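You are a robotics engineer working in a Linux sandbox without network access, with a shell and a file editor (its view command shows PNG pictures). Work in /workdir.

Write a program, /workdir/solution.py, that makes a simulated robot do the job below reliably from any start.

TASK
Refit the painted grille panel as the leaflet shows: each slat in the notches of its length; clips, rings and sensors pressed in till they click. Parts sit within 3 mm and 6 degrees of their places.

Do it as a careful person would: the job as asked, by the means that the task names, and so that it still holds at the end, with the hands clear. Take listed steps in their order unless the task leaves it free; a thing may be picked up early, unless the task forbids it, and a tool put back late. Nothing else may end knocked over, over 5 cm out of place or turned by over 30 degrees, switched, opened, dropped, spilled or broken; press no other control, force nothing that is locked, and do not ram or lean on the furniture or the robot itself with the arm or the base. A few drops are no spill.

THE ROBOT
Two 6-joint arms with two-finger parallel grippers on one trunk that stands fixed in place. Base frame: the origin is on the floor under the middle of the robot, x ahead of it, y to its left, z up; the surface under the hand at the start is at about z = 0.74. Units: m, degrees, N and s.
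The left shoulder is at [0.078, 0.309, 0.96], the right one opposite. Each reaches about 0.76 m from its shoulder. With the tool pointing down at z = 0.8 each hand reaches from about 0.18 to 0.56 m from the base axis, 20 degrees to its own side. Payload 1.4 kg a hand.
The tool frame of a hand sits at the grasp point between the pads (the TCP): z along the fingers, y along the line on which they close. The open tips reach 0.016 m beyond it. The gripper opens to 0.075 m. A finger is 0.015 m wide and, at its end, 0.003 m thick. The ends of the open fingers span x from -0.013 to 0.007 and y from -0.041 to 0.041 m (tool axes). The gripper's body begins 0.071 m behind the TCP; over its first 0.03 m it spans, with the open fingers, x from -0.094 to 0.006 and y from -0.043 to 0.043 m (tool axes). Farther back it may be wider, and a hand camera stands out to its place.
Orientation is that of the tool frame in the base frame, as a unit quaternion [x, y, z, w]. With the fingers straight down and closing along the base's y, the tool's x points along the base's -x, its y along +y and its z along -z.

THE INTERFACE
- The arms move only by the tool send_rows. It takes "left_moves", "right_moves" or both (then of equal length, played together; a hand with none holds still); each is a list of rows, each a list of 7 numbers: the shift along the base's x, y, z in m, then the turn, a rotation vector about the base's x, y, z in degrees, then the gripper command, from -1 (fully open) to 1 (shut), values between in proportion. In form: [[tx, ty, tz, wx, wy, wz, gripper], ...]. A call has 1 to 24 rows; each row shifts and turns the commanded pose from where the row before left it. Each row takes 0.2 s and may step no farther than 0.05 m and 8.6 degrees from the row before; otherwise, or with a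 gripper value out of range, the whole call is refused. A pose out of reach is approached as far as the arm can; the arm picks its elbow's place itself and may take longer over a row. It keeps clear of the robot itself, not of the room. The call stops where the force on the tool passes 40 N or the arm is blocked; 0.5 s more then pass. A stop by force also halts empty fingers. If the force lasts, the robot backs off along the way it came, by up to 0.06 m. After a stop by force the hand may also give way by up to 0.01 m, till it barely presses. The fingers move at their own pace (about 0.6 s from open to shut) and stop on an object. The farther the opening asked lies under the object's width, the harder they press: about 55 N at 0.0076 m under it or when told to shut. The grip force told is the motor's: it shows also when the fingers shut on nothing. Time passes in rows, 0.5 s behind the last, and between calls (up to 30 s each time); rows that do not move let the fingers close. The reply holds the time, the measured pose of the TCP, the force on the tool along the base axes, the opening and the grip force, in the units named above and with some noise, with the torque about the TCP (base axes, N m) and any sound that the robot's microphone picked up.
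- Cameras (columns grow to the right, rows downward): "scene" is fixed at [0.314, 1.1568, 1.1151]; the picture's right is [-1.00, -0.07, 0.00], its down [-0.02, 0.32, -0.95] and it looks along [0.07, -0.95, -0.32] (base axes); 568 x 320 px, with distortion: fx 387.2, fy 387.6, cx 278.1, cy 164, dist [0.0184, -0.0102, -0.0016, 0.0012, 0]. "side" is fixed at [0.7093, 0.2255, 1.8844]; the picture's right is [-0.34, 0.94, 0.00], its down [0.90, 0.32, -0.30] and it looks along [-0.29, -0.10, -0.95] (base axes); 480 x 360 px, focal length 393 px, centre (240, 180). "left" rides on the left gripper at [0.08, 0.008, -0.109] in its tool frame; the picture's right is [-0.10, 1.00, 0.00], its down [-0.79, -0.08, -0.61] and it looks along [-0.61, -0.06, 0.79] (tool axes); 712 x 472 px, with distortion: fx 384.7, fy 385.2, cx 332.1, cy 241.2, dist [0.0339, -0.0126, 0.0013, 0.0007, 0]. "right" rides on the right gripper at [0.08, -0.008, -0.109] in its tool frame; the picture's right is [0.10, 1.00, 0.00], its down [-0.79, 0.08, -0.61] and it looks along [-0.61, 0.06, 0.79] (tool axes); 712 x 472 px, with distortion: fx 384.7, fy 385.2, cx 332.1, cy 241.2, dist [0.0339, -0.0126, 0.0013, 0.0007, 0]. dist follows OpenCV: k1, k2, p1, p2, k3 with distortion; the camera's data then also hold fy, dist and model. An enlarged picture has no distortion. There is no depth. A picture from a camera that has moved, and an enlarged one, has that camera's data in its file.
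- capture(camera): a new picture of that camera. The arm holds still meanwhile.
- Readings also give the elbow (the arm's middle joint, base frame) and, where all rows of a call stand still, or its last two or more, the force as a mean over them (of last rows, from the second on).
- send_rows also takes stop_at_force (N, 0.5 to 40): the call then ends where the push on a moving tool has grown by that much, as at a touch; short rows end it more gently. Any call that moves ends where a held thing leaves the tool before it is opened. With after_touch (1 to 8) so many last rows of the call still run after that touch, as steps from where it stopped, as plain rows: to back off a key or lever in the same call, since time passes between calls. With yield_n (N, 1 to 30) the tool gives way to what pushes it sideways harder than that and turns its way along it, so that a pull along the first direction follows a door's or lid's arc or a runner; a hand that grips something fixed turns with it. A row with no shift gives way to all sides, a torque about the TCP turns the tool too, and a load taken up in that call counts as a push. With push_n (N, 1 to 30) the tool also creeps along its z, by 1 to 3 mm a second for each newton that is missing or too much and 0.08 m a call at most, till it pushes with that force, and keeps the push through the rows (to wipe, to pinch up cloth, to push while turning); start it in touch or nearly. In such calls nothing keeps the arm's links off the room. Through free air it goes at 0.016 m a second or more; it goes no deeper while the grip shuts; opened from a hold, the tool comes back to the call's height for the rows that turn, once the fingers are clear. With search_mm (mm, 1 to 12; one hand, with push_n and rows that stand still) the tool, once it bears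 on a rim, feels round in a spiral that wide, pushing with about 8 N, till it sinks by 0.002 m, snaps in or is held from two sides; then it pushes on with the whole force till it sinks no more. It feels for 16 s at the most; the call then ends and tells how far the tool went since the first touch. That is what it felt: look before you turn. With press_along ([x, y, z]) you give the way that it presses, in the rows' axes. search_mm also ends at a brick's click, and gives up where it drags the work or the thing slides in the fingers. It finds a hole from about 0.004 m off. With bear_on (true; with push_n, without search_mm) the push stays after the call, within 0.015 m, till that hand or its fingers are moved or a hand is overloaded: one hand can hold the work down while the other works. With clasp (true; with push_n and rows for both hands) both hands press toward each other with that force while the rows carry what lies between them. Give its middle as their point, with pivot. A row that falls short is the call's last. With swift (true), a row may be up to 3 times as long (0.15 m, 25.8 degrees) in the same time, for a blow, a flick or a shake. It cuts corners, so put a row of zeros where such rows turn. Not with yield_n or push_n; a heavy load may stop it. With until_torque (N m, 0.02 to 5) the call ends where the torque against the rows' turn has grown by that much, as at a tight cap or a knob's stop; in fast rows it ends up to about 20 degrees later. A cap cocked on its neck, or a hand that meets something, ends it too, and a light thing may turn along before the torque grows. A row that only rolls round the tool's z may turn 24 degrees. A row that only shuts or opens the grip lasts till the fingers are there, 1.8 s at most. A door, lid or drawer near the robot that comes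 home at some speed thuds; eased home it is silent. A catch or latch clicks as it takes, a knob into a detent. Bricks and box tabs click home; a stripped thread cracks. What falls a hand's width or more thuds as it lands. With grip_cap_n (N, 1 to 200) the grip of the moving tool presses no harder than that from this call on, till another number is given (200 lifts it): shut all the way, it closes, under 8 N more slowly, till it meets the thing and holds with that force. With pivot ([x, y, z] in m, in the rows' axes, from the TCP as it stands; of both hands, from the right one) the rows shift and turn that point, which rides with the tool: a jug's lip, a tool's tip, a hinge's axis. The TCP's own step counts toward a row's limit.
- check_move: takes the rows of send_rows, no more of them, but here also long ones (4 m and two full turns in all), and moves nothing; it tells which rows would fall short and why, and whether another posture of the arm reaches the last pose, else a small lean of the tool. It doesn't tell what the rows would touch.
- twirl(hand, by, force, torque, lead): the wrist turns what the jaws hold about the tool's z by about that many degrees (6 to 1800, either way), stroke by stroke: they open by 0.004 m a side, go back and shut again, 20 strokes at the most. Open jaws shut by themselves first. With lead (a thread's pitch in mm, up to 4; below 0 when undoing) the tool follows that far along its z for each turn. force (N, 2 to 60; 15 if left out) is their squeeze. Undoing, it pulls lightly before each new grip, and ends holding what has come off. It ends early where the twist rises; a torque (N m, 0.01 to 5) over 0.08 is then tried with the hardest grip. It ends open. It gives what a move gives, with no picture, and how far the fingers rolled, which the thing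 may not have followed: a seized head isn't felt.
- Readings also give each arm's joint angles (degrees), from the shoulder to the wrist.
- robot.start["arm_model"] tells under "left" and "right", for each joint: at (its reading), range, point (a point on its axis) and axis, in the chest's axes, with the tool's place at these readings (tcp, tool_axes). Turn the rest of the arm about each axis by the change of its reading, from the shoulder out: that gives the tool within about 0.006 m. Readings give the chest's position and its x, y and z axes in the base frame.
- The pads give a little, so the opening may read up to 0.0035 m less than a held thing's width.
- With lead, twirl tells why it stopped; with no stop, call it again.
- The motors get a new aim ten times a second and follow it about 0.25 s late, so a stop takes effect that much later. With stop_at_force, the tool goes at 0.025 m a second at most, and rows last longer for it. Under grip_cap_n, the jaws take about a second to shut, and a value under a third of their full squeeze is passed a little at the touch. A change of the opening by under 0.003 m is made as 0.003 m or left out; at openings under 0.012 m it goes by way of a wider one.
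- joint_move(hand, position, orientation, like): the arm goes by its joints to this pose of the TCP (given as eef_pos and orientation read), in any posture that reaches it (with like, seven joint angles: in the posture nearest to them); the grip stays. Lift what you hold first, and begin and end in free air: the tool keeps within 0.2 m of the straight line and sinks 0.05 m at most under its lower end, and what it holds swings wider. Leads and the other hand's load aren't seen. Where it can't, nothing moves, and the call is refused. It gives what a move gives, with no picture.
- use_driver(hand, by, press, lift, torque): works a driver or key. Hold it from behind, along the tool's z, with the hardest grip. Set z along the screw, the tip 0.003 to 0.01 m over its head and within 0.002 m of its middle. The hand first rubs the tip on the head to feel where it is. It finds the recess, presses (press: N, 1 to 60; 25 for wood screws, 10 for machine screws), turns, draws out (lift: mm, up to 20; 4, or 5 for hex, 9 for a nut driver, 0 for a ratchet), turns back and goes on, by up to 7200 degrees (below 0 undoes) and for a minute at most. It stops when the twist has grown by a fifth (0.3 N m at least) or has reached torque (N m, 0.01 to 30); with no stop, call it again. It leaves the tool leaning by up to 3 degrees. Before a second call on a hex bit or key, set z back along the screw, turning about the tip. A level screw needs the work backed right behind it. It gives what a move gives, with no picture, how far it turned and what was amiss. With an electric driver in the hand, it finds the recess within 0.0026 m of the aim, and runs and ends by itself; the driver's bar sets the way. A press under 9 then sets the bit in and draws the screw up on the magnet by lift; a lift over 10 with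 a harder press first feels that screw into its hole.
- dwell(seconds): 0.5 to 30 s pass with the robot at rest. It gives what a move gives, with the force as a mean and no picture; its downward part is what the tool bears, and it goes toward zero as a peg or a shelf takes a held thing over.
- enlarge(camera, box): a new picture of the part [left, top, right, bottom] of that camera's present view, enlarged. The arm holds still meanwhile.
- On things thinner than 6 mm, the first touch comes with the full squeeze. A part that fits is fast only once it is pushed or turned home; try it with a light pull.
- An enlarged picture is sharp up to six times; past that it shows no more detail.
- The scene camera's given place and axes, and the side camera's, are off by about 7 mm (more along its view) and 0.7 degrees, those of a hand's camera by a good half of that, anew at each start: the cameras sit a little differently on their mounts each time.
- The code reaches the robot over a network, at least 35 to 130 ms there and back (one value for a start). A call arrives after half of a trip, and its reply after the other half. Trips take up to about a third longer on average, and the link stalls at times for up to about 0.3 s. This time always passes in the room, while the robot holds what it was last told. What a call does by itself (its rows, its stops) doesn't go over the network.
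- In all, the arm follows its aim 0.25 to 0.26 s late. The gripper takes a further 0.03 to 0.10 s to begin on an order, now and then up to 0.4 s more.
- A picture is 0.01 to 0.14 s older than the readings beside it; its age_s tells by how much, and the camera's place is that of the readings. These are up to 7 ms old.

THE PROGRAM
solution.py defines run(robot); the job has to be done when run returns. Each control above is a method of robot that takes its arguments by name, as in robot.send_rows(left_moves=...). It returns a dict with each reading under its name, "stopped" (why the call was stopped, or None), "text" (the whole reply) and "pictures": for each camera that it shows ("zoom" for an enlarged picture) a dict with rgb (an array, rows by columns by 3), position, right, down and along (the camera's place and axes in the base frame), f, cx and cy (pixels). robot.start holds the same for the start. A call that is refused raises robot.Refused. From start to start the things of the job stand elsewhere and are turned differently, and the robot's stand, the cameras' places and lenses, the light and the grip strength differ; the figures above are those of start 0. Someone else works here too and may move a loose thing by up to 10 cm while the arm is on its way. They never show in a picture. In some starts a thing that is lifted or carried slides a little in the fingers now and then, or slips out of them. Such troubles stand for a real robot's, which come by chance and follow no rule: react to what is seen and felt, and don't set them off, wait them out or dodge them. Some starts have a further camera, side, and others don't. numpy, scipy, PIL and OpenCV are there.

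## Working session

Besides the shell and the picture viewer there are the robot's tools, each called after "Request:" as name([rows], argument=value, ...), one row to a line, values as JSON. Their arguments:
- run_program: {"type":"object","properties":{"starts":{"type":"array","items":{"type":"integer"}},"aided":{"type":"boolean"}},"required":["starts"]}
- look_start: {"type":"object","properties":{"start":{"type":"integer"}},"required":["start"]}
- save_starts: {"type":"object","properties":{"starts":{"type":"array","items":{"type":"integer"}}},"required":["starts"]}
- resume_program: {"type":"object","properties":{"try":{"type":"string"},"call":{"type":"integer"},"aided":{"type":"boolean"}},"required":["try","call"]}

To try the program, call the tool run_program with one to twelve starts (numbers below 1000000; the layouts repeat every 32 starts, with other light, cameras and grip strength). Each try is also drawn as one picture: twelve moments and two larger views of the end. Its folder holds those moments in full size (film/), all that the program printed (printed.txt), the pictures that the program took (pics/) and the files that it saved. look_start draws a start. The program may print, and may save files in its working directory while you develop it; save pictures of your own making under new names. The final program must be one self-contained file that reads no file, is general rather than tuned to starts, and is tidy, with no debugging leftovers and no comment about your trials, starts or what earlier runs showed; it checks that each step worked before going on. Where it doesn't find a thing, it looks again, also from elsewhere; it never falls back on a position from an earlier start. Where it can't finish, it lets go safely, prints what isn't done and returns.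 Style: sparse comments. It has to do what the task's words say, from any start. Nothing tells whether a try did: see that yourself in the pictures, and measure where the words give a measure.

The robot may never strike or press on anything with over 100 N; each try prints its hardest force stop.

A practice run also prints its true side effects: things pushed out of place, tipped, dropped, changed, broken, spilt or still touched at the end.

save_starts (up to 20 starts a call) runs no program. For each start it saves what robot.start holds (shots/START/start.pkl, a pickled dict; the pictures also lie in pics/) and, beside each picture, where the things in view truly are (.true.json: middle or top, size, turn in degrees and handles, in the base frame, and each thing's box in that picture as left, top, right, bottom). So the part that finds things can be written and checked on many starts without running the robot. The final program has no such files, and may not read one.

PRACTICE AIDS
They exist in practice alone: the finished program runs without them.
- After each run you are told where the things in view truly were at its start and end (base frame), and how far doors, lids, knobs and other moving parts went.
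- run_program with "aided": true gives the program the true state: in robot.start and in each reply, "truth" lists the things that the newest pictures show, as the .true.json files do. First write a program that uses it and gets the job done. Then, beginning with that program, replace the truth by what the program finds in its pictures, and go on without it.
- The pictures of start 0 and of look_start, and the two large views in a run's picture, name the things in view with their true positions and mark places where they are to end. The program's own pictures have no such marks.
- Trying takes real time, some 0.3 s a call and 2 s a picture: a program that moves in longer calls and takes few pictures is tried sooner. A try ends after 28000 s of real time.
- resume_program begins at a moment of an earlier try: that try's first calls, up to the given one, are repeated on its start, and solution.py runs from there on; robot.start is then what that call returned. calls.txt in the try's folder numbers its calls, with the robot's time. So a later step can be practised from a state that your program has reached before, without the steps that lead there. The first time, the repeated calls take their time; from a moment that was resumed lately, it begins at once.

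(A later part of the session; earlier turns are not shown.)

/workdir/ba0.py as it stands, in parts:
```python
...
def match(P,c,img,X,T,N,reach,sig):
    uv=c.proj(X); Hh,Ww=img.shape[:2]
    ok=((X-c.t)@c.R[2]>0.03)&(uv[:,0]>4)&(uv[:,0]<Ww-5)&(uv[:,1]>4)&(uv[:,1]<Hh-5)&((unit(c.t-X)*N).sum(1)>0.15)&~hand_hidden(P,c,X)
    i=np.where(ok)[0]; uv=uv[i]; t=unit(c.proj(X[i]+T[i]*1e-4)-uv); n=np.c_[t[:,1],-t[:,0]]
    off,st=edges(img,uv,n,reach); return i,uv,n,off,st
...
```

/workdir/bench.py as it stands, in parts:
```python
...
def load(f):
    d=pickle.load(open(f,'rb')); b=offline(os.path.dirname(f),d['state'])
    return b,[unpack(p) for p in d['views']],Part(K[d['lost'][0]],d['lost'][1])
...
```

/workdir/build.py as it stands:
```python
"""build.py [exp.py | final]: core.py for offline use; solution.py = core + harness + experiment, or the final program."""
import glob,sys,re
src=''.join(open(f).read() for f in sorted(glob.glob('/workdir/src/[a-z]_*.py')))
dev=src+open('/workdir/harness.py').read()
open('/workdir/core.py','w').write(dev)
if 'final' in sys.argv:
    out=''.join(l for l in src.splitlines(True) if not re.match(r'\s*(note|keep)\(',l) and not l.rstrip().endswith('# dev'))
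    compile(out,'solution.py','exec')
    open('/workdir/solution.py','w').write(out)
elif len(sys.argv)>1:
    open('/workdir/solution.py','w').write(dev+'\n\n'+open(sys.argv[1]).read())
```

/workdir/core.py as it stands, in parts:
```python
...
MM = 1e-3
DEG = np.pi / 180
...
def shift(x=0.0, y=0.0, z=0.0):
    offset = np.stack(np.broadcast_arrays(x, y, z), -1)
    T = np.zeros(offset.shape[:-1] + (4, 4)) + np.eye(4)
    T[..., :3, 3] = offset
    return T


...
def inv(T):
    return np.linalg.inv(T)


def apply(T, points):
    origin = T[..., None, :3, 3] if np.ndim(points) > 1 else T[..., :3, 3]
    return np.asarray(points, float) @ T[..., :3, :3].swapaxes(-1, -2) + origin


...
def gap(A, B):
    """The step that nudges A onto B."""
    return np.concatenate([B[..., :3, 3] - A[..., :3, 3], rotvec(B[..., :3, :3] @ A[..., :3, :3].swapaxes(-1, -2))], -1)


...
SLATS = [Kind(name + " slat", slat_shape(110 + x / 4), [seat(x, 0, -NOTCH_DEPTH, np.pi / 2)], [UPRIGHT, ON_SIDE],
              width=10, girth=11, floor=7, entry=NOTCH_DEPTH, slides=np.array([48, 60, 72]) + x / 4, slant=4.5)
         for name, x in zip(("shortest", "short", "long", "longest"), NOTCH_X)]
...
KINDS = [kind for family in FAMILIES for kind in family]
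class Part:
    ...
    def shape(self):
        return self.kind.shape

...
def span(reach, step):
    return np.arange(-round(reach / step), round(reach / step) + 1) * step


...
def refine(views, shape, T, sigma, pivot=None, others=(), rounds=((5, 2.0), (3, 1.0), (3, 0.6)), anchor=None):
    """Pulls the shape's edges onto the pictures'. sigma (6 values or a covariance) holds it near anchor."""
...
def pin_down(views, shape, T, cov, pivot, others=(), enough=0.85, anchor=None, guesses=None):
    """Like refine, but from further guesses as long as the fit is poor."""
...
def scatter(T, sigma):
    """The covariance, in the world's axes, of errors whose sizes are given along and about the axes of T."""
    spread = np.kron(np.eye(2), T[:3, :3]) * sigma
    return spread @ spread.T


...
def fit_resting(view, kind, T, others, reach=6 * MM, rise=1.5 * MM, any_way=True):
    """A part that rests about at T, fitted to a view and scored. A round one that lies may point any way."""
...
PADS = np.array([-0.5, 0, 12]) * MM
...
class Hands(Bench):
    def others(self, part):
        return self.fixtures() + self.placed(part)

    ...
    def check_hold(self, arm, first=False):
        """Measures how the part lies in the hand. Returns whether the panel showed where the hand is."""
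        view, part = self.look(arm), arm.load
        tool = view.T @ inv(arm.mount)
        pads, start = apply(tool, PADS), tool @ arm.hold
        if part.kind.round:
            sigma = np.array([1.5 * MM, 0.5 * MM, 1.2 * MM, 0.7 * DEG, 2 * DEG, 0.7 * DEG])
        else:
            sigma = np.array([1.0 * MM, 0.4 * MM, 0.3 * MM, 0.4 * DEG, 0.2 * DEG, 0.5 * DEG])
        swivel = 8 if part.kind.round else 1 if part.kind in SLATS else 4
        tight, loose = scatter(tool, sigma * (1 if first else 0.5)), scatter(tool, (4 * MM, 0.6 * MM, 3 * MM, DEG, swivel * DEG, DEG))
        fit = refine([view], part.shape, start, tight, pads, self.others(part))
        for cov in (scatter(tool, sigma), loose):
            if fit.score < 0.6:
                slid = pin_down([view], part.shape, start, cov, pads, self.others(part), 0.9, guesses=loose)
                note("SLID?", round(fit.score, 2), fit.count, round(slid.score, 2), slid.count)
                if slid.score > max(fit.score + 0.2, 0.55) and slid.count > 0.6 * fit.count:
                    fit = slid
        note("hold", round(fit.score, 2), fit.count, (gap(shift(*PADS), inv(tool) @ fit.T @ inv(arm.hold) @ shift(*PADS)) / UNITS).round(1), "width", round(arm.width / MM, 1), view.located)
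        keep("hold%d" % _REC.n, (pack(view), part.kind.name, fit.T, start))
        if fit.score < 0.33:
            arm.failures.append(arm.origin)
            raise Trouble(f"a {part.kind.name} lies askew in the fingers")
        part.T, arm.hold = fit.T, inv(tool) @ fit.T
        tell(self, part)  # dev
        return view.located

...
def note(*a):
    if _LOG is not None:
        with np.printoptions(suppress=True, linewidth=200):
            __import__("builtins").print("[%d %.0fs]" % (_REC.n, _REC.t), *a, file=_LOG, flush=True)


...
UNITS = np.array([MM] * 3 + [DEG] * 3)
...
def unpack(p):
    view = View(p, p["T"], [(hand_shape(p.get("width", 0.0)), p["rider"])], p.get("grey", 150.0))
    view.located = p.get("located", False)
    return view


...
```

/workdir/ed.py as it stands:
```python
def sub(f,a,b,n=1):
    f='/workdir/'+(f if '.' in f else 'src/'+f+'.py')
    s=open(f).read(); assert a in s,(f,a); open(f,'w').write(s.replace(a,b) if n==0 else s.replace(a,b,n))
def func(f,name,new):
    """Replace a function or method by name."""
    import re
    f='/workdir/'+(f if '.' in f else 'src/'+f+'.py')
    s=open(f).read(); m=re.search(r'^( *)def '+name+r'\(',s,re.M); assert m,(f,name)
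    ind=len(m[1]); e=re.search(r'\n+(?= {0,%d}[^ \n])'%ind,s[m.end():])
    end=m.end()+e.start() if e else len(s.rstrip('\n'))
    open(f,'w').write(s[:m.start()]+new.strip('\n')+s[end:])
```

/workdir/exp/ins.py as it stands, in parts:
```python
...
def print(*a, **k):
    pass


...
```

```bash
cd /workdir && cat > t50.py <<'E'
import sys,pickle,glob,re
from core import *
K={k.name:k for k in KINDS}
def trial(run,n,first=True):
    p,name,fitT,start=pickle.load(open(f'runs/{run}/hold{n}.pkl','rb'))
    view=unpack(p); kind=K[name]
    tool=view.T@p['rider']; pads=apply(tool,PADS)
    sigma=np.array([1.5*MM,.5*MM,1.2*MM,.7*DEG,2*DEG,.7*DEG]) if kind.round else np.array([1.0*MM,.4*MM,.3*MM,.4*DEG,.2*DEG,.5*DEG])
    swivel=8 if kind.round else 1 if kind in SLATS else 4
    loose=scatter(tool,(4*MM,.6*MM,3*MM,DEG,swivel*DEG,DEG))
    fit=refine([view],kind.shape,start,scatter(tool,sigma),pads,[])
    out=[fit]+[pin_down([view],kind.shape,start,c,pads,[],0.9,guesses=loose) for c in (scatter(tool,sigma),loose)]
    print(run,n,name)
    for f in out: print('  ',round(f.score,2),f.count,(gap(shift(*PADS),inv(tool)@f.T@inv(inv(tool)@start)@shift(*PADS))/UNITS).round(1))
np.set_printoptions(suppress=True)
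for f in sorted(glob.glob('runs/01[5678]_*/log.txt')):
    run=f.split('/')[1]
    for l in open(f):
        m=re.match(r'\[(\d+) .*SLID\? (.*)',l)
        if m:
            print('>>',m[2])
            try: trial(run,m[1])
            except Exception as e: print(e)
E
python3 t50.py 2>&1 | head -150
```

```text
>> 0.46 26 0.67 26
015_start10 69 longest slat
   0.37 45 [-0.  -0.1  0.   0.3  0.  -0.6]
   0.39 45 [-0.  -0.1  0.   0.3  0.  -0.6]
   0.5 44 [-1.3 -0.6  4.1  0.6 -0.8 -0.6]
>> 0.59 27 0.77 31
015_start10 71 longest slat
   0.38 45 [ 0.  -0.1 -0.  -0.5  0.   0.7]
   0.38 45 [ 0.  -0.1 -0.1 -0.5  0.   0.7]
   0.56 45 [ 1.   0.4 -4.  -0.8  0.8  0.7]
>> 0.48 27 0.69 21
015_start10 97 longest slat
   0.3 45 [-0.  -0.2 -0.  -0.1  0.   0.2]
   0.3 45 [-0.  -0.2 -0.  -0.1  0.   0.2]
   0.45 46 [ 1.  -0.9 -4.8  1.2  0.4 -1.9]
>> 0.47 19 0.68 19
015_start10 153 long slat
   0.51 49 [ 0.1 -0.2 -0.1 -0.2  0.1 -0.2]
   0.54 49 [ 1.6  0.2  0.1  0.2 -0.1  0. ]
   0.69 54 [ 0.7 -0.5  3.2  1.3 -0.1  0. ]
>> 0.34 67 0.75 58
015_start10 664 side trim
   0.34 67 [ 0.1 -0.5 -0.3  0.1 -0.5 -0.2]
   0.47 65 [-1.7 -0.5  0.   0.2  0.3  0.6]
   0.75 58 [-5.2  0.4 -1.2 -0.   3.7  0.7]
>> 0.53 29 0.83 30
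015_start11 543 short slat
   0.3 64 [-0.8 -0.   0.   0.3  0.   0.3]
   0.35 64 [-1.4 -0.1  0.   0.4  0.   0.2]
   0.43 73 [-1.5 -0.5  5.4 -0.1 -0.2  0.3]
>> 0.37 57 0.61 75
015_start11 704 short slat
   0.37 57 [ 1.1 -0.4  0.   0.1  0.   0.4]
   0.37 52 [ 3.2  0.8  0.2 -0.1 -0.2 -0.8]
   0.61 75 [ 2.5  0.6  5.9  2.9  1.1 -0.1]
>> 0.41 56 0.75 54
015_start11 936 side trim
   0.41 56 [ 0.3 -0.4 -0.   0.1  0.  -0.3]
   0.53 52 [-2.3  0.1 -0.2  0.1  0.1 -0.2]
   0.75 54 [ 0.2  0.1 -4.   0.5  2.4 -0.4]
>> 0.57 53 0.82 54
015_start11 960 side trim
   0.64 54 [-0.6 -0.1  0.2 -0.4  0.2  0. ]
   0.66 54 [-0.6 -0.1  0.2 -0.4  0.2  0.1]
   0.82 54 [-0.6 -0.7  1.6 -0.8  1.3  1. ]
>> 0.27 54 0.79 54
015_start11 972 side trim
   0.27 54 [ 0.5 -0.   0.1  0.1  0.1  0.4]
   0.63 52 [-1.9 -0.  -0.2 -0.   0.1  0.1]
   0.79 54 [ 0.2 -0.  -0.8 -0.2  2.8  0.3]
>> 0.6 54 0.78 55
015_start11 998 side trim
   0.69 54 [ 0.3 -0.1  0.2 -0.   0.5  0. ]
   0.69 54 [ 0.3 -0.   0.2 -0.1  0.5  0. ]
   0.78 55 [ 0.9  0.2 -0.9 -0.3  0.9  0. ]
>> 0.57 24 0.73 23
015_start34 62 short slat
   0.29 50 [ 0.1  0.   0.  -0.  -0.  -0.1]
   0.3 50 [-1.1 -0.  -0.  -0.   0.  -0.1]
   0.42 50 [-2.  -0.2  2.  -0.4 -1.  -0.3]
>> 0.51 24 0.79 22
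015_start34 74 short slat
   0.27 50 [-0.3 -0.   0.  -0.  -0.   0.2]
   0.29 50 [-1.7 -0.   0.  -0.  -0.   0.1]
   0.41 52 [-2.3  0.2  2.2 -0.5 -0.2 -0.6]
>> 0.59 28 0.81 26
015_start34 167 longest slat
   0.48 48 [ 0.   0.  -0.  -0.5  0.   0.4]
   0.49 48 [ 0.   0.  -0.  -0.5  0.   0.4]
   0.62 48 [ 0.5  0.1  1.5 -1.7 -1.1 -0. ]
>> 0.55 26 0.7 33
015_start34 396 long slat
   0.42 51 [ 0.5 -0.3  0.1  0.2 -0.   0.2]
   0.42 51 [ 0.5 -0.3  0.1  0.2 -0.   0.2]
   0.47 75 [ 0.3 -0.4  0.6  0.9 -0.   0.3]
>> 0.49 66 0.71 65
015_start34 482 side trim
   0.49 66 [-1.5 -0.4 -0.  -0.   0.  -0.7]
   0.68 65 [-2.4 -0.3 -0.1 -0.1 -0.1 -0.7]
   0.71 65 [-2.4 -0.3  0.5  0.1  0.3 -0.7]
>> 0.58 38 0.76 44
015_start34 677 side trim
   0.76 38 [ 0.1 -0.   0.1 -0.   0.5  0.1]
   0.76 38 [ 0.1 -0.1  0.1 -0.   0.5  0.1]
   0.76 44 [ 1.4 -0.1 -0.4  0.   1.9  0.8]
>> 0.57 38 0.79 38
015_start34 689 side trim
   0.78 38 [ 0.3 -0.   0.   0.   0.5  0. ]
   0.78 38 [ 0.3 -0.   0.   0.   0.5  0. ]
   0.79 38 [ 0.9 -0.1 -1.  -0.   0.7  0.1]
>> 0.41 48 0.72 39
015_start34 902 push clip
   0.54 49 [-0.1  0.2 -1.4  0.2  2.3 -0.3]
   0.51 54 [-1.5  0.1 -1.6  0.1 -0.4 -0.1]
   0.74 45 [  2.8   0.2  -6.1  -0.1 -10.5   0.1]
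>> 0.51 41 0.51 45
015_start35 107 shortest slat
   0.45 58 [-0.2 -0.1 -0.   0.2  0.   0.1]
   0.46 58 [-1.7  0.9 -0.1  0.3  0.   0.9]
   0.58 70 [-2.7 -0.   6.5 -0.5 -0.9 -0.2]
>> 0.59 31 0.77 37
015_start35 133 shortest slat
   0.46 58 [-0.3  0.   0.   0.1 -0.  -0.4]
   0.46 58 [-0.3  0.   0.   0.1 -0.  -0.4]
   0.55 72 [-1.3  0.1  3.1 -0.3 -0.2 -0.5]
>> 0.44 56 0.87 51
015_start35 637 side trim
   0.44 56 [ 0.4 -0.1 -0.1 -0.4 -0.2 -0.1]
   0.83 52 [-5.  -0.  -0.2 -0.2  0.4 -0. ]
   0.87 51 [-3.5 -0.1 -0.5 -0.7  2.8  0.2]
>> 0.57 27 0.7 29
015_start39 352 short slat
   0.52 51 [-0.1 -0.1  0.   0.2 -0.   0.1]
   0.45 55 [-1.7 -0.1 -0.   0.3  0.   0.1]
   0.52 56 [-0.8 -0.  -1.7  1.4  0.8  0.2]
>> 0.6 27 0.68 26
015_start39 377 short slat
   0.49 50 [-0.1 -0.   0.   0.2  0.   0.3]
   0.45 52 [-1.6 -0.1 -0.1  0.3  0.1  0.3]
   0.53 50 [-3.4 -0.5  4.2  0.3 -1.   0.3]
>> 0.59 26 0.78 25
015_start39 389 short slat
   0.5 50 [-0.1 -0.  -0.1  0.1  0.1  0.1]
   0.51 50 [-0.1 -0.  -0.   0.1  0.1  0.1]
   0.5 50 [-0.  -0.  -0.3  0.4  0.2  0.1]
>> 0.58 28 0.76 27
015_start39 402 short slat
   0.5 50 [ 0.1 -0.1 -0.   0.1  0.1 -0.2]
   0.5 50 [ 0.1 -0.1 -0.   0.1  0.1 -0.2]
   0.5 50 [ 0.1 -0.1 -0.   0.5  0.4 -0.1]
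>> 0.6 26 0.83 27
015_start39 439 short slat
   0.48 50 [ 0.2 -0.   0.   0.2 -0.   0.1]
   0.52 50 [ 0.1 -0.   0.   0.2 -0.   0.1]
   0.57 52 [-2.6 -0.3  2.2  0.3 -0.8  0. ]
>> 0.53 69 0.66 80
015_start39 897 side trim
   0.53 69 [ 1.8 -0.2 -0.   0.4 -0.1  0.6]
   0.52 69 [ 1.8 -0.2 -0.   0.3 -0.1  0.7]
   0.66 80 [ 1.9 -0.5  0.2  1.3 -0.6  1.6]
>> 0.32 48 0.9 52
015_start39 1042 push clip
   0.32 48 [ 0.3 -0.7 -0.   0.3 -0.4 -0.2]
   0.82 51 [ 3.2 -0.5  0.4  1.2  0.  -1.7]
   0.9 52 [ 3.1 -0.3  0.5  1.7  0.1 -2.5]
>> 0.38 23 0.59 24
015_start39 1159 push clip
   0.45 24 [ 0.3 -0.  -0.1  0.   0.3  0. ]
   0.45 24 [ 0.2  0.  -0.1 -0.  -0.3 -0. ]
   0.58 24 [-0.2  0.1  1.3 -0.2  6.  -0.2]
```

```bash
cd /workdir && sed -i 's/01\[5678\]/01[678]/' t50.py && python3 t50.py 2>&1 | head -100
```

```text
>> 0.44 65 0.69 65
017_start3207 103 shortest slat
   0.44 65 [ 0.7 -0.5  0.1  0.3 -0.1  1.2]
   0.68 64 [ 0.6  0.3 -0.1  0.2 -0.   1.8]
   0.66 65 [ 0.5  0.2  0.5  0.9 -0.6  1.6]
>> 0.58 22 0.81 22
018_start13 120 shortest slat
   0.4 52 [ 0.8 -0.  -0.   0.3  0.1  0. ]
   0.4 52 [ 0.8 -0.  -0.   0.3  0.1  0. ]
   0.47 52 [-2.2 -0.3  3.1  0.8 -0.5  0.2]
>> 0.35 49 0.91 55
018_start13 242 push clip
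   0.35 49 [ 0.5  0.1 -0.6 -0.2  0.7  0.3]
   0.93 54 [ 2.8  0.1  0.5 -0.2 -0.3  0.4]
   0.91 55 [ 3.   0.1  0.3 -0.3 -0.4  0.4]
>> 0.52 95 0.58 91
018_start13 427 fog light
   0.54 95 [-0.3  0.1  0.4  0.  -0.4 -0. ]
   0.54 95 [-0.4  0.1  0.5  0.1 -0.5  0. ]
   0.58 91 [-0.5  0.1  0.8  0.  -0.9 -0. ]
>> 0.56 99 0.56 99
018_start13 454 fog light
   0.56 99 [-0.2 -0.   0.4 -0.5 -0.3 -0. ]
   0.56 99 [-0.2 -0.   0.4 -0.5 -0.4 -0. ]
   0.56 99 [-0.3  0.   0.5 -0.6 -0.4 -0. ]
>> 0.6 60 0.67 67
018_start13 535 parking sensor
   0.63 60 [ 0.1  0.1 -0.1 -0.2 -0.1  0. ]
   0.63 60 [ 0.1  0.1 -0.1 -0.1 -0.1  0. ]
   0.67 67 [ 1.5 -0.   0.8  0.6  8.8 -0.1]
>> 0.6 56 0.67 60
018_start13 565 parking sensor
   0.6 56 [ 0.3  0.1 -0.5 -0.  -0.1  0. ]
   0.6 57 [ 0.3  0.1 -0.5 -0.1 -0.2  0. ]
   0.66 61 [-0.1 -0.5  2.2  1.7  7.2 -0.2]
>> 0.51 95 0.48 95
018_start14 473 fog light
   0.45 101 [-0.3 -0.   0.5 -0.1 -0.4  0. ]
   0.47 101 [-0.3  0.   0.5 -0.1 -0.4  0. ]
   0.46 101 [-0.4  0.   0.6 -0.1 -0.4  0. ]
>> 0.5 99 0.5 98
018_start14 475 fog light
   0.5 101 [ 0.3 -0.  -0.3  0.1  0.4 -0. ]
   0.5 101 [ 0.2 -0.  -0.3  0.1  0.3 -0. ]
   0.5 100 [ 0.3 -0.  -0.3  0.1  0.3 -0. ]
>> 0.5 99 0.51 98
018_start14 477 fog light
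   0.5 100 [ 0.1 -0.1 -0.1  0.2  0.1 -0.1]
   0.5 100 [ 0.1 -0.1 -0.1  0.2  0.1 -0.1]
   0.5 100 [ 0.1 -0.1 -0.1  0.2  0.1 -0.1]
>> 0.52 98 0.53 97
018_start14 479 fog light
   0.51 100 [ 0.1  0.  -0.3 -0.1 -0.1  0. ]
   0.52 101 [ 0.1  0.  -0.2 -0.2 -0.1  0.1]
   0.52 100 [ 0.1  0.  -0.3 -0.2 -0.1  0. ]
>> 0.55 80 0.55 81
018_start14 504 fog light
   0.55 80 [-3.4 -0.2  1.1  0.  -2.1 -0.1]
   0.54 80 [-3.4 -0.3  1.1  0.1 -2.  -0.1]
   0.55 81 [-3.6 -0.3  1.3 -0.  -2.2  0. ]
>> 0.41 80 0.41 80
018_start14 506 fog light
   0.38 80 [ 0.2 -0.2 -0.3  0.2 -0.1 -0.2]
   0.42 81 [ 0.2 -0.1 -0.2  0.2 -0.2 -0.2]
   0.4 80 [ 0.2 -0.2 -0.3  0.2 -0.2 -0.2]
>> 0.54 20 0.86 22
018_start15 95 longest slat
   0.68 50 [ 0.2  0.2  0.   0.3  0.1 -0.9]
   0.7 50 [ 0.2  0.2  0.   0.3  0.1 -0.9]
   0.71 50 [-1.4 -0.   3.4 -0.5 -1.5 -1.1]
>> 0.47 96 0.57 88
018_start15 435 fog light
   0.49 96 [-0.9  0.2  0.9  0.4 -1.2  0.1]
   0.5 96 [-0.9  0.2  0.9  0.4 -1.3  0.1]
   0.57 88 [-2.4  0.5  2.8  1.4 -4.3  0.3]
>> 0.48 78 0.55 77
018_start15 470 fog light
   0.48 78 [-2.2  0.1 -0.5  0.1 -1.3 -0.1]
   0.54 78 [-2.8 -0.1 -1.   0.2 -3.8 -0.2]
   0.55 77 [-2.4  0.  -2.1  0.1 -4.4 -0.1]
>> 0.49 85 0.51 85
018_start15 509 fog light
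   0.51 85 [ 0.1  0.1 -0.2  0.2 -0.6 -0.2]
   0.53 85 [ 0.1  0.1 -0.2  0.2 -0.7 -0.2]
   0.51 85 [ 0.1  0.1 -0.2  0.2 -0.7 -0.2]
>> 0.4 59 0.71 52
018_start42 189 side trim
   0.4 59 [-0.6  0.1  0.  -0.2  0.1 -0.1]
   0.42 59 [-0.6  0.1  0.  -0.2  0.1 -0.1]
   0.71 52 [-3.3 -0.  -2.6 -1.   3.7  1.5]
>> 0.59 102 0.6 102
018_start42 409 fog light
   0.59 103 [-0.1 -0.   0.1  0.2 -0.1  0. ]
   0.59 103 [-0.1 -0.   0.1  0.2 -0.1  0. ]
   0.6 103 [-0.2 -0.   0.3  0.2 -0.2  0. ]
>> 0.51 87 0.56 86
018_start42 444 fog light
   0.55 86 [ 0.4 -0.1 -1.6  0.1 -1.5 -0.1]
   0.56 86 [ 0.3 -0.  -1.2 -0.1 -2.6  0.1]
   0.57 86 [ 0.4 -0.1 -1.4 -0.1 -2.8  0.1]
```

```bash
cd /workdir && sed -i 's/01\[678\]_\*/018_start71/' t50.py && python3 t50.py 2>&1 | grep -A4 -B1 "clip"| head -40
```

```text
>> 0.14 14 0.88 19
018_start71 323 push clip
   0.21 18 [ 0.8 -0.   0.4  0.   0.3  0. ]
   0.82 20 [ 2.1 -0.   0.9 -0.   0.4 -0. ]
   0.88 24 [ 5.3 -0.1 -4.4 -0.2  9.4 -0.1]
>> 0.58 100 0.62 100
```

```bash
cd /workdir && python3 - <<'E'
from ed import sub, func
sub('i_hands', """        for cov in (scatter(tool, sigma), loose):
            if fit.score < 0.6:
                slid = pin_down([view], part.shape, start, cov, pads, self.others(part), 0.9, guesses=loose)
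                note("SLID?", round(fit.score, 2), fit.count, round(slid.score, 2), slid.count)
                if slid.score > max(fit.score + 0.2, 0.55) and slid.count > 0.6 * fit.count:
                    fit = slid
""", """        if fit.score < 0.6:
            better = max(fit.score + 0.2, 0.55)
            for cov in (scatter(tool, sigma), loose):
                slid = pin_down([view], part.shape, start, cov, pads, self.others(part), 0.9, guesses=loose)
                note("SLID?", round(fit.score, 2), fit.count, round(slid.score, 2), slid.count)
                if slid.score > better and slid.count > 0.6 * fit.count:
                    fit, better = slid, slid.score + 0.1
""")
E
cat src/d_search.py
```

```text
# ---------------------------------------------------------------- finding things

def blueness(rgb):
    rgb = rgb.astype(np.float32)
    return np.clip(((rgb[..., 2] - rgb[..., 0]) / (rgb.mean(-1) + 20) - 0.1) / 0.25, 0, 1)


class Overhead:
    """A view redrawn as from straight above, on level planes. Columns run along x, rows along y."""

    def __init__(self, view, low, high, step):
        self.view, self.low, self.step = view, np.array(low), step
        self.x, self.y = np.meshgrid(*(np.arange(a, b, step, dtype=np.float32) for a, b in zip(low, high)))

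    def layer(self, z):
        uv = self.view.project(np.dstack([self.x, self.y, np.full_like(self.x, z)])).astype(np.float32)
        return cv2.remap(self.view.rgb, uv, None, cv2.INTER_LINEAR, borderMode=cv2.BORDER_REPLICATE), self.view.sees(uv)


def sharpness(view, cameras, points, margin=20):
    """How well a camera like that of view would show level things at points from each pose, from 0 to 0.75."""
    local = apply(inv(cameras), points)
    uv = view.project(apply(view.T, local))
    rays = points - cameras[:, None, :3, 3]
    detail = view.f[0] * MM * -rays[..., 2] / (rays ** 2).sum(-1)
    seen = view.inside(uv, margin) & view.sees(uv) & (local[..., 2] > 0.05)
    return (np.minimum(detail ** 2, 0.75) * seen).astype(np.float32)


def sight_panel(view, turns):
    """Where the panel is by its paint alone, and the share of the paint that shows there."""
    top = Overhead(view, (-0.45, -0.6), (0.45, 0.6), 4 * MM)
    rgb, seen = top.layer(0)
    paint = (blueness(rgb) - 0.4) * seen
    u, v = np.meshgrid(span(236, 4), span(236, 4))
    found = []
    for a in turns:
        x, y = u * np.cos(a) + v * np.sin(a), np.abs(v * np.cos(a) - u * np.sin(a))
        face = (np.abs(x) < 75) & (y < np.minimum(220, 231 + 0.55 * x)) & ((np.abs(x) > 53) | (y > 98 + x / 4)) & (np.hypot(x - 22, y - 181) > 21)
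        match = cv2.filter2D(paint.astype(np.float32), -1, face / (0.6 * face.sum()), borderType=cv2.BORDER_CONSTANT)
        k = match.argmax()
        found.append((match.flat[k], shift(top.x.flat[k], top.y.flat[k]) @ spin(a)))
    return max(found, key=lambda item: item[0])


def fit_fingers(views, width):
    """The camera's true pose in the tool frame, from views that are placed in that frame."""
    hand, view = hand_shape(width), views[0]
    offsets = grid(span(14 * MM, 0.7 * MM), span(14 * MM, 0.7 * MM), span(8 * MM, 4 * MM)) @ view.T[:3, :3].T
    poses = shift(*offsets.T)
    start = poses[edge_scores(view, hand, np.eye(4), poses).argmax()]
    fit = refine(views, hand, start, [5 * MM] * 3 + [0.25 * DEG] * 3, view.eye, rounds=((6, 3), (5, 2), (3, 1), (3, 0.6)), anchor=np.eye(4))
    return inv(fit.T) @ view.T, fit.score


def find_leaflet(view):
    steps = grid(span(0.1, 4 * MM), span(0.2, 5 * MM), [0], [0], [0], span(8 * DEG, 2 * DEG))
    others, fits = [(PANEL, np.eye(4))], []
    for yaw in (-17 * DEG, 0, 17 * DEG):
        T = shift(0.2, 0, TABLE) @ spin(yaw)
        poses = nudged(T, steps, T[:3, 3])
        T = poses[edge_scores(view, LEAFLET, T, poses, others, 3).argmax()]
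        fits.append(refine([view], LEAFLET, T, (0.02, 0.02, 0.001, 0.002, 0.03, 0.1), T[:3, 3], others, ((8, 4), (5, 2), (3, 1))))
    best = max(fits, key=lambda fit: fit.score * (fit.count > 25))
    return best.T if best.score > 0.5 and best.count > 25 else None


class Evidence:
    """What several views show on level planes over a patch of table or panel: edges by direction, and tones."""

    STEP, LEVELS, RIM = 2 * MM, np.array([6, 11, 15, 21, 26]) * MM, 66
    DARK, LIGHT, WHITE, WOOD = 8, 9, 10, 11

    def __init__(self, views, low, high, ground, fixtures):
        self.low, self.ground = np.array(low), ground
        self.cells = np.ceil((np.array(high) - low) / self.STEP / 4).astype(int) * 4
        sums = np.zeros((len(self.LEVELS), 13, *self.cells), np.uint16)
        coarse = self.low + self.STEP * (4 * grid(*(np.arange(n // 4) for n in self.cells)) + 1.5)
        coarse = np.c_[coarse, np.full(len(coarse), ground + 14 * MM)]
        scene = Scene(fixtures)
        for view in views:
            weight = 30 * sharpness(view, view.T[None], coarse, 3)[0]
            lit = np.nonzero(weight > 2)[0]
            if len(lit):
                weight[lit] *= scene.cast(view.eye, unit(coarse[lit] - view.eye))[0] > np.linalg.norm(coarse[lit] - view.eye, axis=1)
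                self.gather(view, (weight * (weight > 2)).astype(np.uint16).reshape(self.cells // 4).repeat(4, 0).repeat(4, 1), sums)
        self.maps = np.zeros((len(self.LEVELS), 12, *(self.cells + 2 * self.RIM)), np.uint8)
        for level, layer in enumerate(sums):
            self.maps[level, :, self.RIM:-self.RIM, self.RIM:-self.RIM] = layer[:12] * (255 / np.maximum(layer[12], 1)).astype(np.float32)

    def gather(self, view, weights, sums):
        i, j = np.nonzero(weights)
        points = np.c_[self.low + self.STEP * np.c_[i, j], np.full(len(i), self.ground + 14 * MM)]
        flow = [(view.project(points + step) - view.project(points)).astype(np.float32) for step in MM * np.eye(3)[:2]]
        index = [map_index((np.cos(a) * flow[0] + np.sin(a) * flow[1])[:, ::-1] * (-1, 1), np.zeros(1)) for a in np.arange(8) * np.pi / 8]
        for level, height in enumerate(self.LEVELS):
            points[:, 2] = self.ground + height
            uv = view.project(points)
            u, v = np.clip(uv + 0.5, 0, view.size - 1).astype(np.int32).T
            rgb = view.rgb[v, u].astype(np.float32)
            dark, wood = view.darkness(rgb), (rgb[:, 0] > 1.6 * rgb[:, 2] + 8) & (rgb[:, 0] > 0.6 * view.grey)
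            layers = [edge_maps(view, 2)[k, v, u] / np.float32(255) for k in index] + [dark, (1 - dark) * (1 - blueness(rgb)), view.whiteness(rgb), wood, 1]
            weight = 8 * weights[i, j] * view.sees(uv)
            for channel, layer in enumerate(layers):
                sums[level, channel][i, j] += (layer * weight).astype(np.uint16)

    def spots(self, kind, rest, count):
        """The poses at which a part that rests like this suits the evidence best."""
        x, y, z, direction, channel = template(kind, rest, self.ground == TABLE).T
        levels = np.abs(z[:, None] - self.LEVELS).argmin(1)
        best, best_yaw = np.zeros(self.cells, np.uint16), np.zeros(self.cells, np.float32)
        for yaw in yaws_of(kind, rest):
            channels = np.where(channel < 0, np.round((direction + yaw) * 8 / np.pi) % 8, channel).astype(int)
            i, j = np.round(apply(spin(yaw), np.c_[x, y, z])[:, :2] / self.STEP).astype(int).T + self.RIM
            total = np.zeros(self.cells, np.uint16)
            for level, k, a, b in zip(levels, channels, i, j):
                total += self.maps[level, k, a:a + self.cells[0], b:b + self.cells[1]]
            best_yaw[total > best] = yaw
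            best = np.maximum(best, total)
        found = []
        while len(found) < count and best.max() > 0.45 * 255 * len(x):
            cell = np.array(np.unravel_index(best.argmax(), best.shape))
            T = shift(*(self.low + self.STEP * cell), self.ground) @ spin(best_yaw[tuple(cell)]) @ kind.rests[rest]
            found.append((best.max() / 255 / len(x), T))
            taken = cv2.convexHull(np.round((apply(T, kind.shape.hull)[:, :2] - self.low) / self.STEP).astype(np.int32)[:, ::-1].copy())
            cv2.fillConvexPoly(best, taken, 0)
            cv2.polylines(best, [taken], True, 0, 5)
        return found

    def blocks(self):
        """Wooden things on the table, as boxes."""
        wood = cv2.morphologyEx((self.maps[2, self.WOOD] > 110).astype(np.uint8), cv2.MORPH_OPEN, np.ones((5, 5), np.uint8))
        found = []
        for contour in cv2.findContours(wood, cv2.RETR_EXTERNAL, cv2.CHAIN_APPROX_SIMPLE)[0]:
            if cv2.contourArea(contour) > 200:
                s = Shape()
                s.prism((self.low + self.STEP * (cv2.boxPoints(cv2.minAreaRect(contour))[:, ::-1] - self.RIM)) / MM, -30, -8)
                found.append((s.done(), np.eye(4)))
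        return found


def yaws_of(kind, rest):
    if kind.round:
        return [0.0] if abs(kind.rests[rest][2, 2]) > 0.99 else np.arange(16) * np.pi / 8
    return np.arange(0, 180 if abs(kind.rests[rest][2, 2]) > 0.99 else 360, 2 if kind in SLATS else 3) * DEG


@functools.lru_cache(None)
def template(kind, rest, on_table):
    """A resting part from above: x, y, height, and an edge's direction or else the channel of a tone."""
    T = kind.rests[rest]
    above = View({"rgb": np.zeros((400, 400, 3)), "f": 1400, "cx": 200, "cy": 200}, shift(0, 0, 1) @ turn(0, np.pi))
    points, tangents, _ = outline(above, kind.shape, T)
    level = (np.abs(tangents[:, 2]) < 0.5) & (points[:, 2] > 3 * MM)
    rows = [thinned(np.c_[points, np.arctan2(tangents[:, 1], tangents[:, 0]), np.full(len(points), -1)][level], 48)]
    size = np.abs(apply(T, kind.shape.hull)).max(0) + 7 * MM
    points = grid(span(size[0], 1.5 * MM), span(size[1], 1.5 * MM), [10 * MM])
    rays, scene = unit(points - above.eye), Scene([(kind.shape, T)])
    depth, tone, _ = scene.cast(above.eye, rays, -1.5 * MM)
    beside = (scene.cast(above.eye, rays, 4 * MM)[2] < 0) & (scene.cast(above.eye, rays, 7 * MM)[2] == 0)
    points[:, 2] = np.where(np.isfinite(depth), 1 - depth, 10 * MM)
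    light = (beside, Evidence.LIGHT, 14) if on_table else (tone == CHROME, Evidence.LIGHT, 20)
    for where, channel, count in ((tone == DARK, Evidence.DARK, 24 if on_table else 10), (tone == WHITE, Evidence.WHITE, 24), light):
        rows.append(thinned(np.c_[points, np.zeros(len(points)), np.full(len(points), channel)][where], count))
    return np.vstack(rows)


def thinned(rows, count):
    """So many rows whose points lie far apart."""
    chosen, apart = [], np.ones(len(rows))
    for _ in range(min(count, len(rows))):
        chosen.append(apart.argmax())
        apart = np.minimum(apart, np.linalg.norm(rows[:, :2] - rows[chosen[-1], :2], axis=1))
    return rows[chosen]


def fit_resting(view, kind, T, others, reach=6 * MM, rise=1.5 * MM, any_way=True):
    """A part that rests about at T, fitted to a view and scored. A round one that lies may point any way."""
    middle = apply(T, kind.shape.middle)
    axes = spin(0 if kind.round else heading(T[:3, 0]))[:3, :3]
    across = span(reach, max(1.2 * MM, reach / 12))
    grazing = angle_between(view.eye - middle, UP) > 55 * DEG
    offsets = grid(across if kind.round else [0], across, span(3 * MM * grazing, 1.5 * MM)) @ axes.T
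    lying = kind.round and abs(T[2, 2]) < 0.99
    fits = []
    for yaw in np.arange(8 if lying and any_way else 1) * np.pi / 4:
        start = moved(T, np.r_[0, 0, 0, 0, 0, yaw], middle)
        turns = span(16 * DEG, 8 * DEG) if lying else [0] if kind.round else span(reach / 0.12, 0.7 * DEG)
        poses = nudged(start, np.array([np.r_[offset, 0, 0, a] for offset in offsets for a in turns]), middle)
        scores = edge_scores(view, kind.shape, start, poses, others)
        if not kind.round:
            start = poses[scores.argmax()]
            along = span((8 if kind in SLATS else 2) * reach, MM)
            poses = start @ shift(along)
            scores = edge_scores(view, kind.shape, start, poses, others) - 0.5 * np.abs(along)
        fits.append((scores.max(), poses[scores.argmax()]))
    best = Part(kind, T, 0.0)
    for _, start in sorted(fits, key=lambda item: -item[0])[:3]:
        level = 4 * DEG if lying else 0.4 * DEG
        fit = refine([view], kind.shape, start, (4 * MM, 4 * MM, rise, level, level, 10 * DEG), None, others)
        like, sight = likeness(view, kind.shape, fit.T, others)
        if fit.score * like > best.score:
            best.T, best.score, best.sight, best.edges = fit.T, fit.score * like, sight, fit.score
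            best.dev = (round(fit.score, 2), round(float(like), 2), fit.count)  # dev
    return best


def overlap(a, b):
    outlines = [cv2.convexHull(part.corners[:, :2].astype(np.float32) * 1000) for part in (a, b)]
    return cv2.intersectConvexConvex(*outlines)[0] / min(map(cv2.contourArea, outlines))


def find_parts(views, evidence, families, others, fallen=()):
    """All parts of these families that the views may show on the table. Fallen kinds may lie in any way."""
    jobs = []
    for family in families:
        kind = family[(len(family) - 1) // 2]
        for rest in range(len(kind.rests) if kind in fallen else 1):
            for rough, T in evidence.spots(kind, rest, 3 * len(family) * len(kind.seats) + 2):
                if (np.abs(T[:2, 3]) < PANEL.hull[:, :2].max(0)).all():
                    continue
                corners = apply(T, kind.shape.hull)
                merits = np.array([np.sqrt(sharpness(view, view.T[None], corners, 6)[0]).mean() for view in views])
                jobs += [(k, family, T, rough) for k in np.argsort(-merits)[:2] if merits[k] > 0.7 * merits.max() > 0]
    found = []
    for k, family, T, rough in sorted(jobs, key=lambda job: job[0]):
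        part = max((fit_resting(views[k], kind, T, others) for kind in family), key=lambda part: part.score)
        ray = part.middle - views[k].eye
        part.T = shift(*ray * (evidence.ground - part.corners[:, 2].min()) / ray[2]) @ part.T
        part.rough, part.view = rough, k  # dev
        part.score *= min(part.sight + 0.15, 1)
        found.append(part)
    return [part for part in found if part.score > 0.35]


def distinct(parts):
    """The surest of parts that would lie in each other, the surest first."""
    kept = []
    for part in sorted(parts, key=lambda part: -part.score):
        if all(overlap(part, other) < 0.3 or (part.astray or other.astray) and part.kind.width != other.kind.width for other in kept):
            kept.append(part)
    return kept


def along_rays(kind, T, eye):
    """Poses that look like T from eye, but lie higher, lower or aslant."""
    heights = np.arange(-30, 25, 3) * MM
    ends = apply(T, kind.ends)
    rays = (ends - eye) / (ends - eye)[:, 2:]
    if kind.round:
        height, a, b = grid(heights, span(30 * DEG, 15 * DEG), span(30 * DEG, 15 * DEG)).T
        steps = np.c_[np.outer(height, rays.mean(0)), a, b, 0 * a]
    else:
        lifted = ends + grid(heights, heights)[..., None] * rays
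        steps = np.c_[lifted.mean(1) - ends.mean(0), np.cross(T[:3, 0], unit(lifted[:, 0] - lifted[:, 1]))]
    return nudged(T, steps, ends.mean(0))


def known_edges(view, things):
    """Where a view shows the edges of known things, and their normals."""
    rows = [image_edges(view, *outline(view, shape, T, things[:k] + things[k + 1:])[:2]) for k, (shape, T) in enumerate(things) if len(shape.edges)]
    return [np.vstack(column) for column in zip(*rows)]


def own_edges(view, shape, T, others, known):
    """How clearly a view shows each edge point of a shape that isn't on an edge of a known thing."""
    points, tangents, signs = outline(view, shape, T, others)
    if not len(points):
        return []
    uv, normals = image_edges(view, points, tangents)
    offsets, strengths = view.edges_across(uv, normals, signs, 3)
    apart = uv[:, None] - known[0]
    shared = (np.abs((apart * known[1]).sum(2)) < 2) & (np.linalg.norm(apart, axis=2) < 12) & (np.abs(normals @ known[1].T) > 0.97)
    return ((np.abs(offsets) < 1.2) * strengths ** 2 / (strengths ** 2 + 9)).max(1)[~shared.any(1)]


def find_astray(views, kind, around, seats, others):
    """Parts that lie on the panel or on other things: sought in each view alone, then moved along its rays till all agree."""
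    relief = Relief(others)

    def likeliest(T, poses):
        scores = sum(edge_scores(view, kind.shape, T, poses) for view in views)
        return scores.max(), poses[scores.argmax()]

    def rests(T, play):
        points = apply(T, kind.shape.points)
        buried = np.mean(relief.height(points) > points[:, 2] + play) > 0.2
        return not buried and (relief.height(points, 3) - points[:, 2]).max() > -play and relief.height(points, 2).max() > TABLE

    guesses = []
    for view in views:
        evidence = Evidence([view], around[:2] - 0.16, around[:2] + 0.16, 0.0, others[:1])
        for rest in range(len(kind.rests)):
            for _, T in evidence.spots(kind, rest, 10):
                score, T = likeliest(T, along_rays(kind, T, view.eye))
                guesses.append((score, T) if kind.round else likeliest(T, T @ shift(span(90 * MM, MM))))
    guesses = [T for _, T in sorted(guesses, key=lambda guess: -guess[0]) if rests(T, 6 * MM)]
    found, known = [], [known_edges(view, others) for view in views]
    for T in seats + [raised(seat, kind.entry / 2) for seat in seats] + guesses[:16]:
        cov = scatter(T, [3 * MM] * 3 + [8 * DEG] * 3 if kind.round else [4 * MM, 3 * MM, 3 * MM, 5 * DEG, 2 * DEG, 1.5 * DEG])
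        fit = pin_down(views, kind.shape, T, cov, apply(T, kind.shape.middle), others, 0.7)
        if fit.count > 40 and (rests(fit.T, 3.5 * MM) or any(kind.apart(fit.T, seat) < kind.entry / 2 for seat in seats)):
            like, sight = np.median([likeness(view, kind.shape, fit.T, others) for view in views], 0)
            own = np.concatenate([own_edges(view, kind.shape, fit.T, others, edges) for view, edges in zip(views, known)])
            likely = 0.85 if fit.T[2, 2] < -0.5 else 1
            found.append(Part(kind, fit.T, likely * own.sum() / (len(own) + 10) * np.sqrt(like) * min(sight + 0.5, 1), astray=True))
            found[-1].dev = (round(fit.score, 2), round(float(like), 2), fit.count, round(float(sight), 2), len(own), round(float(own.sum() / max(len(own), 1)), 2))  # dev
    return [part for part in found if part.score > 0.35]
```

```bash
cd /workdir && grep -h -B2 -A1 "isn't where" runs/018_start14/log.txt | grep -v -E "locate|travel" | cut -c1-170| sed -E 's/ +/ /g'; grep -h " spot " runs/018_*/log.txt | grep False | sed -E 's/ +/ /g' | cut -c1-120 | head -70
```

```text
[291 505s] spot push clip 0.15 (0.23, 0.65, 65) moved [ 9.3 -10.9 -0.5] False
[291 505s] TROUBLE a push clip isn't where it was
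[291 505s] truth-est [15.1 7.2 1.8] z 0.749 tilt 90 est 85.6 yaw 
--
[345 595s] spot push clip 0.39 (0.39, 1.0, 73) moved [-0.2 -6.6 -1.4] False
[345 595s] TROUBLE a push clip isn't where it was
[345 595s] truth-est [17.3 9.1 -0.8] z 0.749 tilt 90 est 179.3 yaw 
[208 410s] spot side trim 0.75 (0.75, 1.0, 126) moved [ 4.2 2.2 -0.7] False
[264 510s] spot push clip 0.91 (0.91, 1.0, 69) moved [ 1.6 0.7 -1.1] False
[279 528s] spot push clip 0.87 (0.87, 1.0, 68) moved [-4.2 -0.6 0.2] False
[311 582s] spot push clip 0.95 (0.95, 1.0, 64) moved [-2.9 -1.9 -2.2] False
[368 664s] spot push clip 0.92 (0.92, 1.0, 66) moved [-5.7 -0.3 -2.2] False
[383 683s] spot push clip 0.91 (0.91, 1.0, 71) moved [-2.4 1.6 -0.2] False
[419 731s] spot fog light 0.68 (0.68, 1.0, 104) moved [-1.1 -2.6 -2. ] False
[445 769s] spot fog light 0.73 (0.73, 1.0, 116) moved [5. 4.7 1.5] False
[472 809s] spot fog light ring 0.73 (0.73, 1.0, 166) moved [-5.9 3.3 -1. ] False
[501 847s] spot fog light ring 0.67 (0.67, 1.0, 167) moved [ 6.1 0.2 -0.2] False
[525 875s] spot parking sensor 0.86 (0.86, 1.0, 86) moved [7.5 2. 0.2] False
[173 317s] spot side trim 0.78 (0.78, 1.0, 126) moved [ 5.7 2.3 -1.6] False
[204 374s] spot side trim 0.86 (0.86, 1.0, 126) moved [-1.5 -2.1 0.6] False
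[291 505s] spot push clip 0.15 (0.23, 0.65, 65) moved [ 9.3 -10.9 -0.5] False
[345 595s] spot push clip 0.39 (0.39, 1.0, 73) moved [-0.2 -6.6 -1.4] False
[353 616s] spot push clip 0.89 (0.89, 1.0, 70) moved [ 0.4 -2. -1.6] False
[408 700s] spot push clip 0.84 (0.84, 1.0, 53) moved [ 12.6 -12. -0.7] False
[410 702s] spot push clip 0.88 (0.88, 1.0, 51) moved [ 2.1 -2.3 -0.1] False
[434 753s] spot push clip 0.86 (0.86, 1.0, 48) moved [0.6 0.4 0.5] False
[497 844s] spot fog light 0.79 (0.79, 1.0, 110) moved [ 7. -2.9 -1. ] False
[560 936s] spot fog light ring 0.72 (0.72, 1.0, 155) moved [1.9 1.8 0.6] False
[585 971s] spot parking sensor 0.88 (0.88, 1.0, 99) moved [ 6. -2.3 -0.2] False
[190 359s] spot side trim 0.84 (0.84, 1.0, 101) moved [4.7 1.3 0.5] False
[251 467s] spot push clip 0.86 (0.86, 1.0, 71) moved [-1.4 -1.9 1.5] False
[301 540s] spot push clip 0.88 (0.88, 1.0, 58) moved [ 0.5 -1.8 -1.7] False
[329 600s] spot push clip 0.75 (0.75, 1.0, 56) moved [-2.3 -3.3 0.9] False
[345 626s] spot push clip 0.88 (0.88, 1.0, 71) moved [0. 2.6 2.2] False
[374 667s] spot push clip 0.88 (0.88, 1.0, 51) moved [ 0.5 -1. -1.4] False
[462 792s] spot fog light 0.73 (0.73, 1.0, 110) moved [ 2.1 -2.6 -0.9] False
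[483 823s] spot fog light 0.7 (0.7, 1.0, 109) moved [-0.3 -4.2 -1.6] False
[499 850s] spot fog light 0.75 (0.75, 1.0, 108) moved [-1.7 -0.6 -0.6] False
[523 886s] spot fog light ring 0.78 (0.78, 1.0, 168) moved [5. 1.1 1.5] False
[575 953s] spot parking sensor 0.88 (0.88, 1.0, 98) moved [-0. -2. 0.5] False
[604 993s] spot parking sensor 0.88 (0.88, 1.0, 101) moved [-2.1 -2.1 0.5] False
[157 314s] spot side trim 0.86 (0.86, 1.0, 136) moved [ 1.1 -0.5 1.4] False
[182 370s] spot side trim 0.66 (0.66, 1.0, 107) moved [2.3 0.2 0.4] False
[208 433s] spot push clip 0.92 (0.92, 1.0, 70) moved [-2.6 -2.6 -0.9] False
[225 458s] spot push clip 0.93 (0.93, 1.0, 58) moved [-6.7 -3.9 0.7] False
[283 549s] spot push clip 0.84 (0.84, 1.0, 72) moved [0.4 0.4 2.7] False
[433 789s] spot fog light 0.74 (0.74, 1.0, 108) moved [10.7 -8.6 0.2] False
[435 790s] spot fog light 0.71 (0.71, 1.0, 104) moved [-2. 0.4 0.5] False
[457 826s] spot fog light ring 0.78 (0.78, 1.0, 163) moved [8.4 1.4 0.1] False
[525 924s] spot fog light ring 0.72 (0.72, 1.0, 155) moved [ 2. -3.9 1.9] False
[572 990s] spot parking sensor 0.85 (0.85, 1.0, 101) moved [ 1.1 -3.1 1.4] False
[163 315s] spot side trim 0.81 (0.81, 1.0, 124) moved [-0.8 1.4 -1.9] False
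[191 370s] spot side trim 0.9 (0.9, 1.0, 136) moved [ 1.1 -2.4 0.4] False
[217 420s] spot push clip 0.22 (0.43, 0.51, 46) moved [ -2.1 -12.2 4.8] False
[226 447s] spot push clip 0.94 (0.94, 1.0, 69) moved [-1.6 -0.7 2.1] False
[268 506s] spot push clip 0.93 (0.93, 1.0, 67) moved [-10.5 -3. -3.5] False
[315 578s] spot push clip 0.92 (0.92, 1.0, 58) moved [-7.4 -4. -2.7] False
[495 828s] spot fog light ring 0.82 (0.82, 1.0, 156) moved [ 1.6 -0.3 1.3] False
[545 898s] spot parking sensor 0.92 (0.92, 1.0, 97) moved [-1.2 -2.6 2. ] False
[261 455s] spot side trim 0.8 (0.8, 1.0, 124) moved [ 7.4 8.7 -1.3] False
[497 803s] spot push clip 0.92 (0.92, 1.0, 71) moved [-1.6 -0.9 1.5] False
[534 856s] spot push clip 0.86 (0.86, 1.0, 58) moved [ 0.3 1.3 -1. ] False
[597 959s] spot push clip 0.91 (0.91, 1.0, 69) moved [-3.3 5.2 1.5] False
[628 998s] spot fog light 0.73 (0.73, 1.0, 115) moved [ 2. -0.5 -1.4] False
[689 1090s] spot fog light ring 0.77 (0.77, 1.0, 158) moved [-3.2 3.9 0.6] False
[756 1186s] spot parking sensor 0.88 (0.88, 1.0, 100) moved [ 1.6 -6.2 -1.7] False
[787 1222s] spot parking sensor 0.88 (0.88, 1.0, 101) moved [ 4.2 -1.9 -1.9] False
```

```bash
cd /workdir && python3 - <<'E'
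from ed import sub, func
sub('d_search', "span(reach, max(1.2 * MM, reach / 12))", "span(reach, 1.2 * MM)")
sub('i_hands', """            seen = fit_resting(view, part.kind, part.T, self.others(part), 12 * MM, rise * MM)
""", """            reach = 24 if part.kind.round and not view.located else 12
            seen = fit_resting(view, part.kind, part.T, self.others(part), reach * MM, rise * MM)
""")
E
python3 build.py; cat > t51.py <<'E'
import sys,pickle,time
from core import *
K={k.name:k for k in KINDS}
np.set_printoptions(suppress=True)
for run,n in (('018_start14',291),('018_start14',345),('018_start44',217)):
    p,name,seenT,T=pickle.load(open(f'runs/{run}/spot{n}.pkl','rb'))
    view=unpack(p); kind=K[name]
    for reach in (12,24):
        t=time.time(); s=fit_resting(view,kind,T,[],reach*MM,1.5*MM)
        print(run,n,reach,round(s.score,2),s.dev,((s.middle-apply(T,kind.shape.middle))/MM).round(1),round(s.T[2,2],2),round(time.time()-t,1))
E
python3 t51.py
```

```text
018_start14 291 12 0.15 (0.23, 0.65, 65) [  9.3 -10.9  -0.5] 0.08 0.3
018_start14 291 24 0.84 (0.84, 1.0, 67) [  6.1 -17.3   1.5] -0.02 0.8
018_start14 345 12 0.39 (0.39, 1.0, 73) [-0.2 -6.6 -1.4] -1.0 0.1
018_start14 345 24 0.39 (0.39, 1.0, 73) [-0.2 -6.6 -1.4] -1.0 0.1
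018_start44 217 12 0.22 (0.43, 0.51, 46) [ -2.1 -12.2   4.8] 0.03 1.1
018_start44 217 24 0.22 (0.47, 0.45, 62) [  2.3 -25.4   3.2] -0.08 2.9
```

```bash
cd /workdir && python3 build.py exp/job.py && cp -r src src_019
```

```text
(no output)
```

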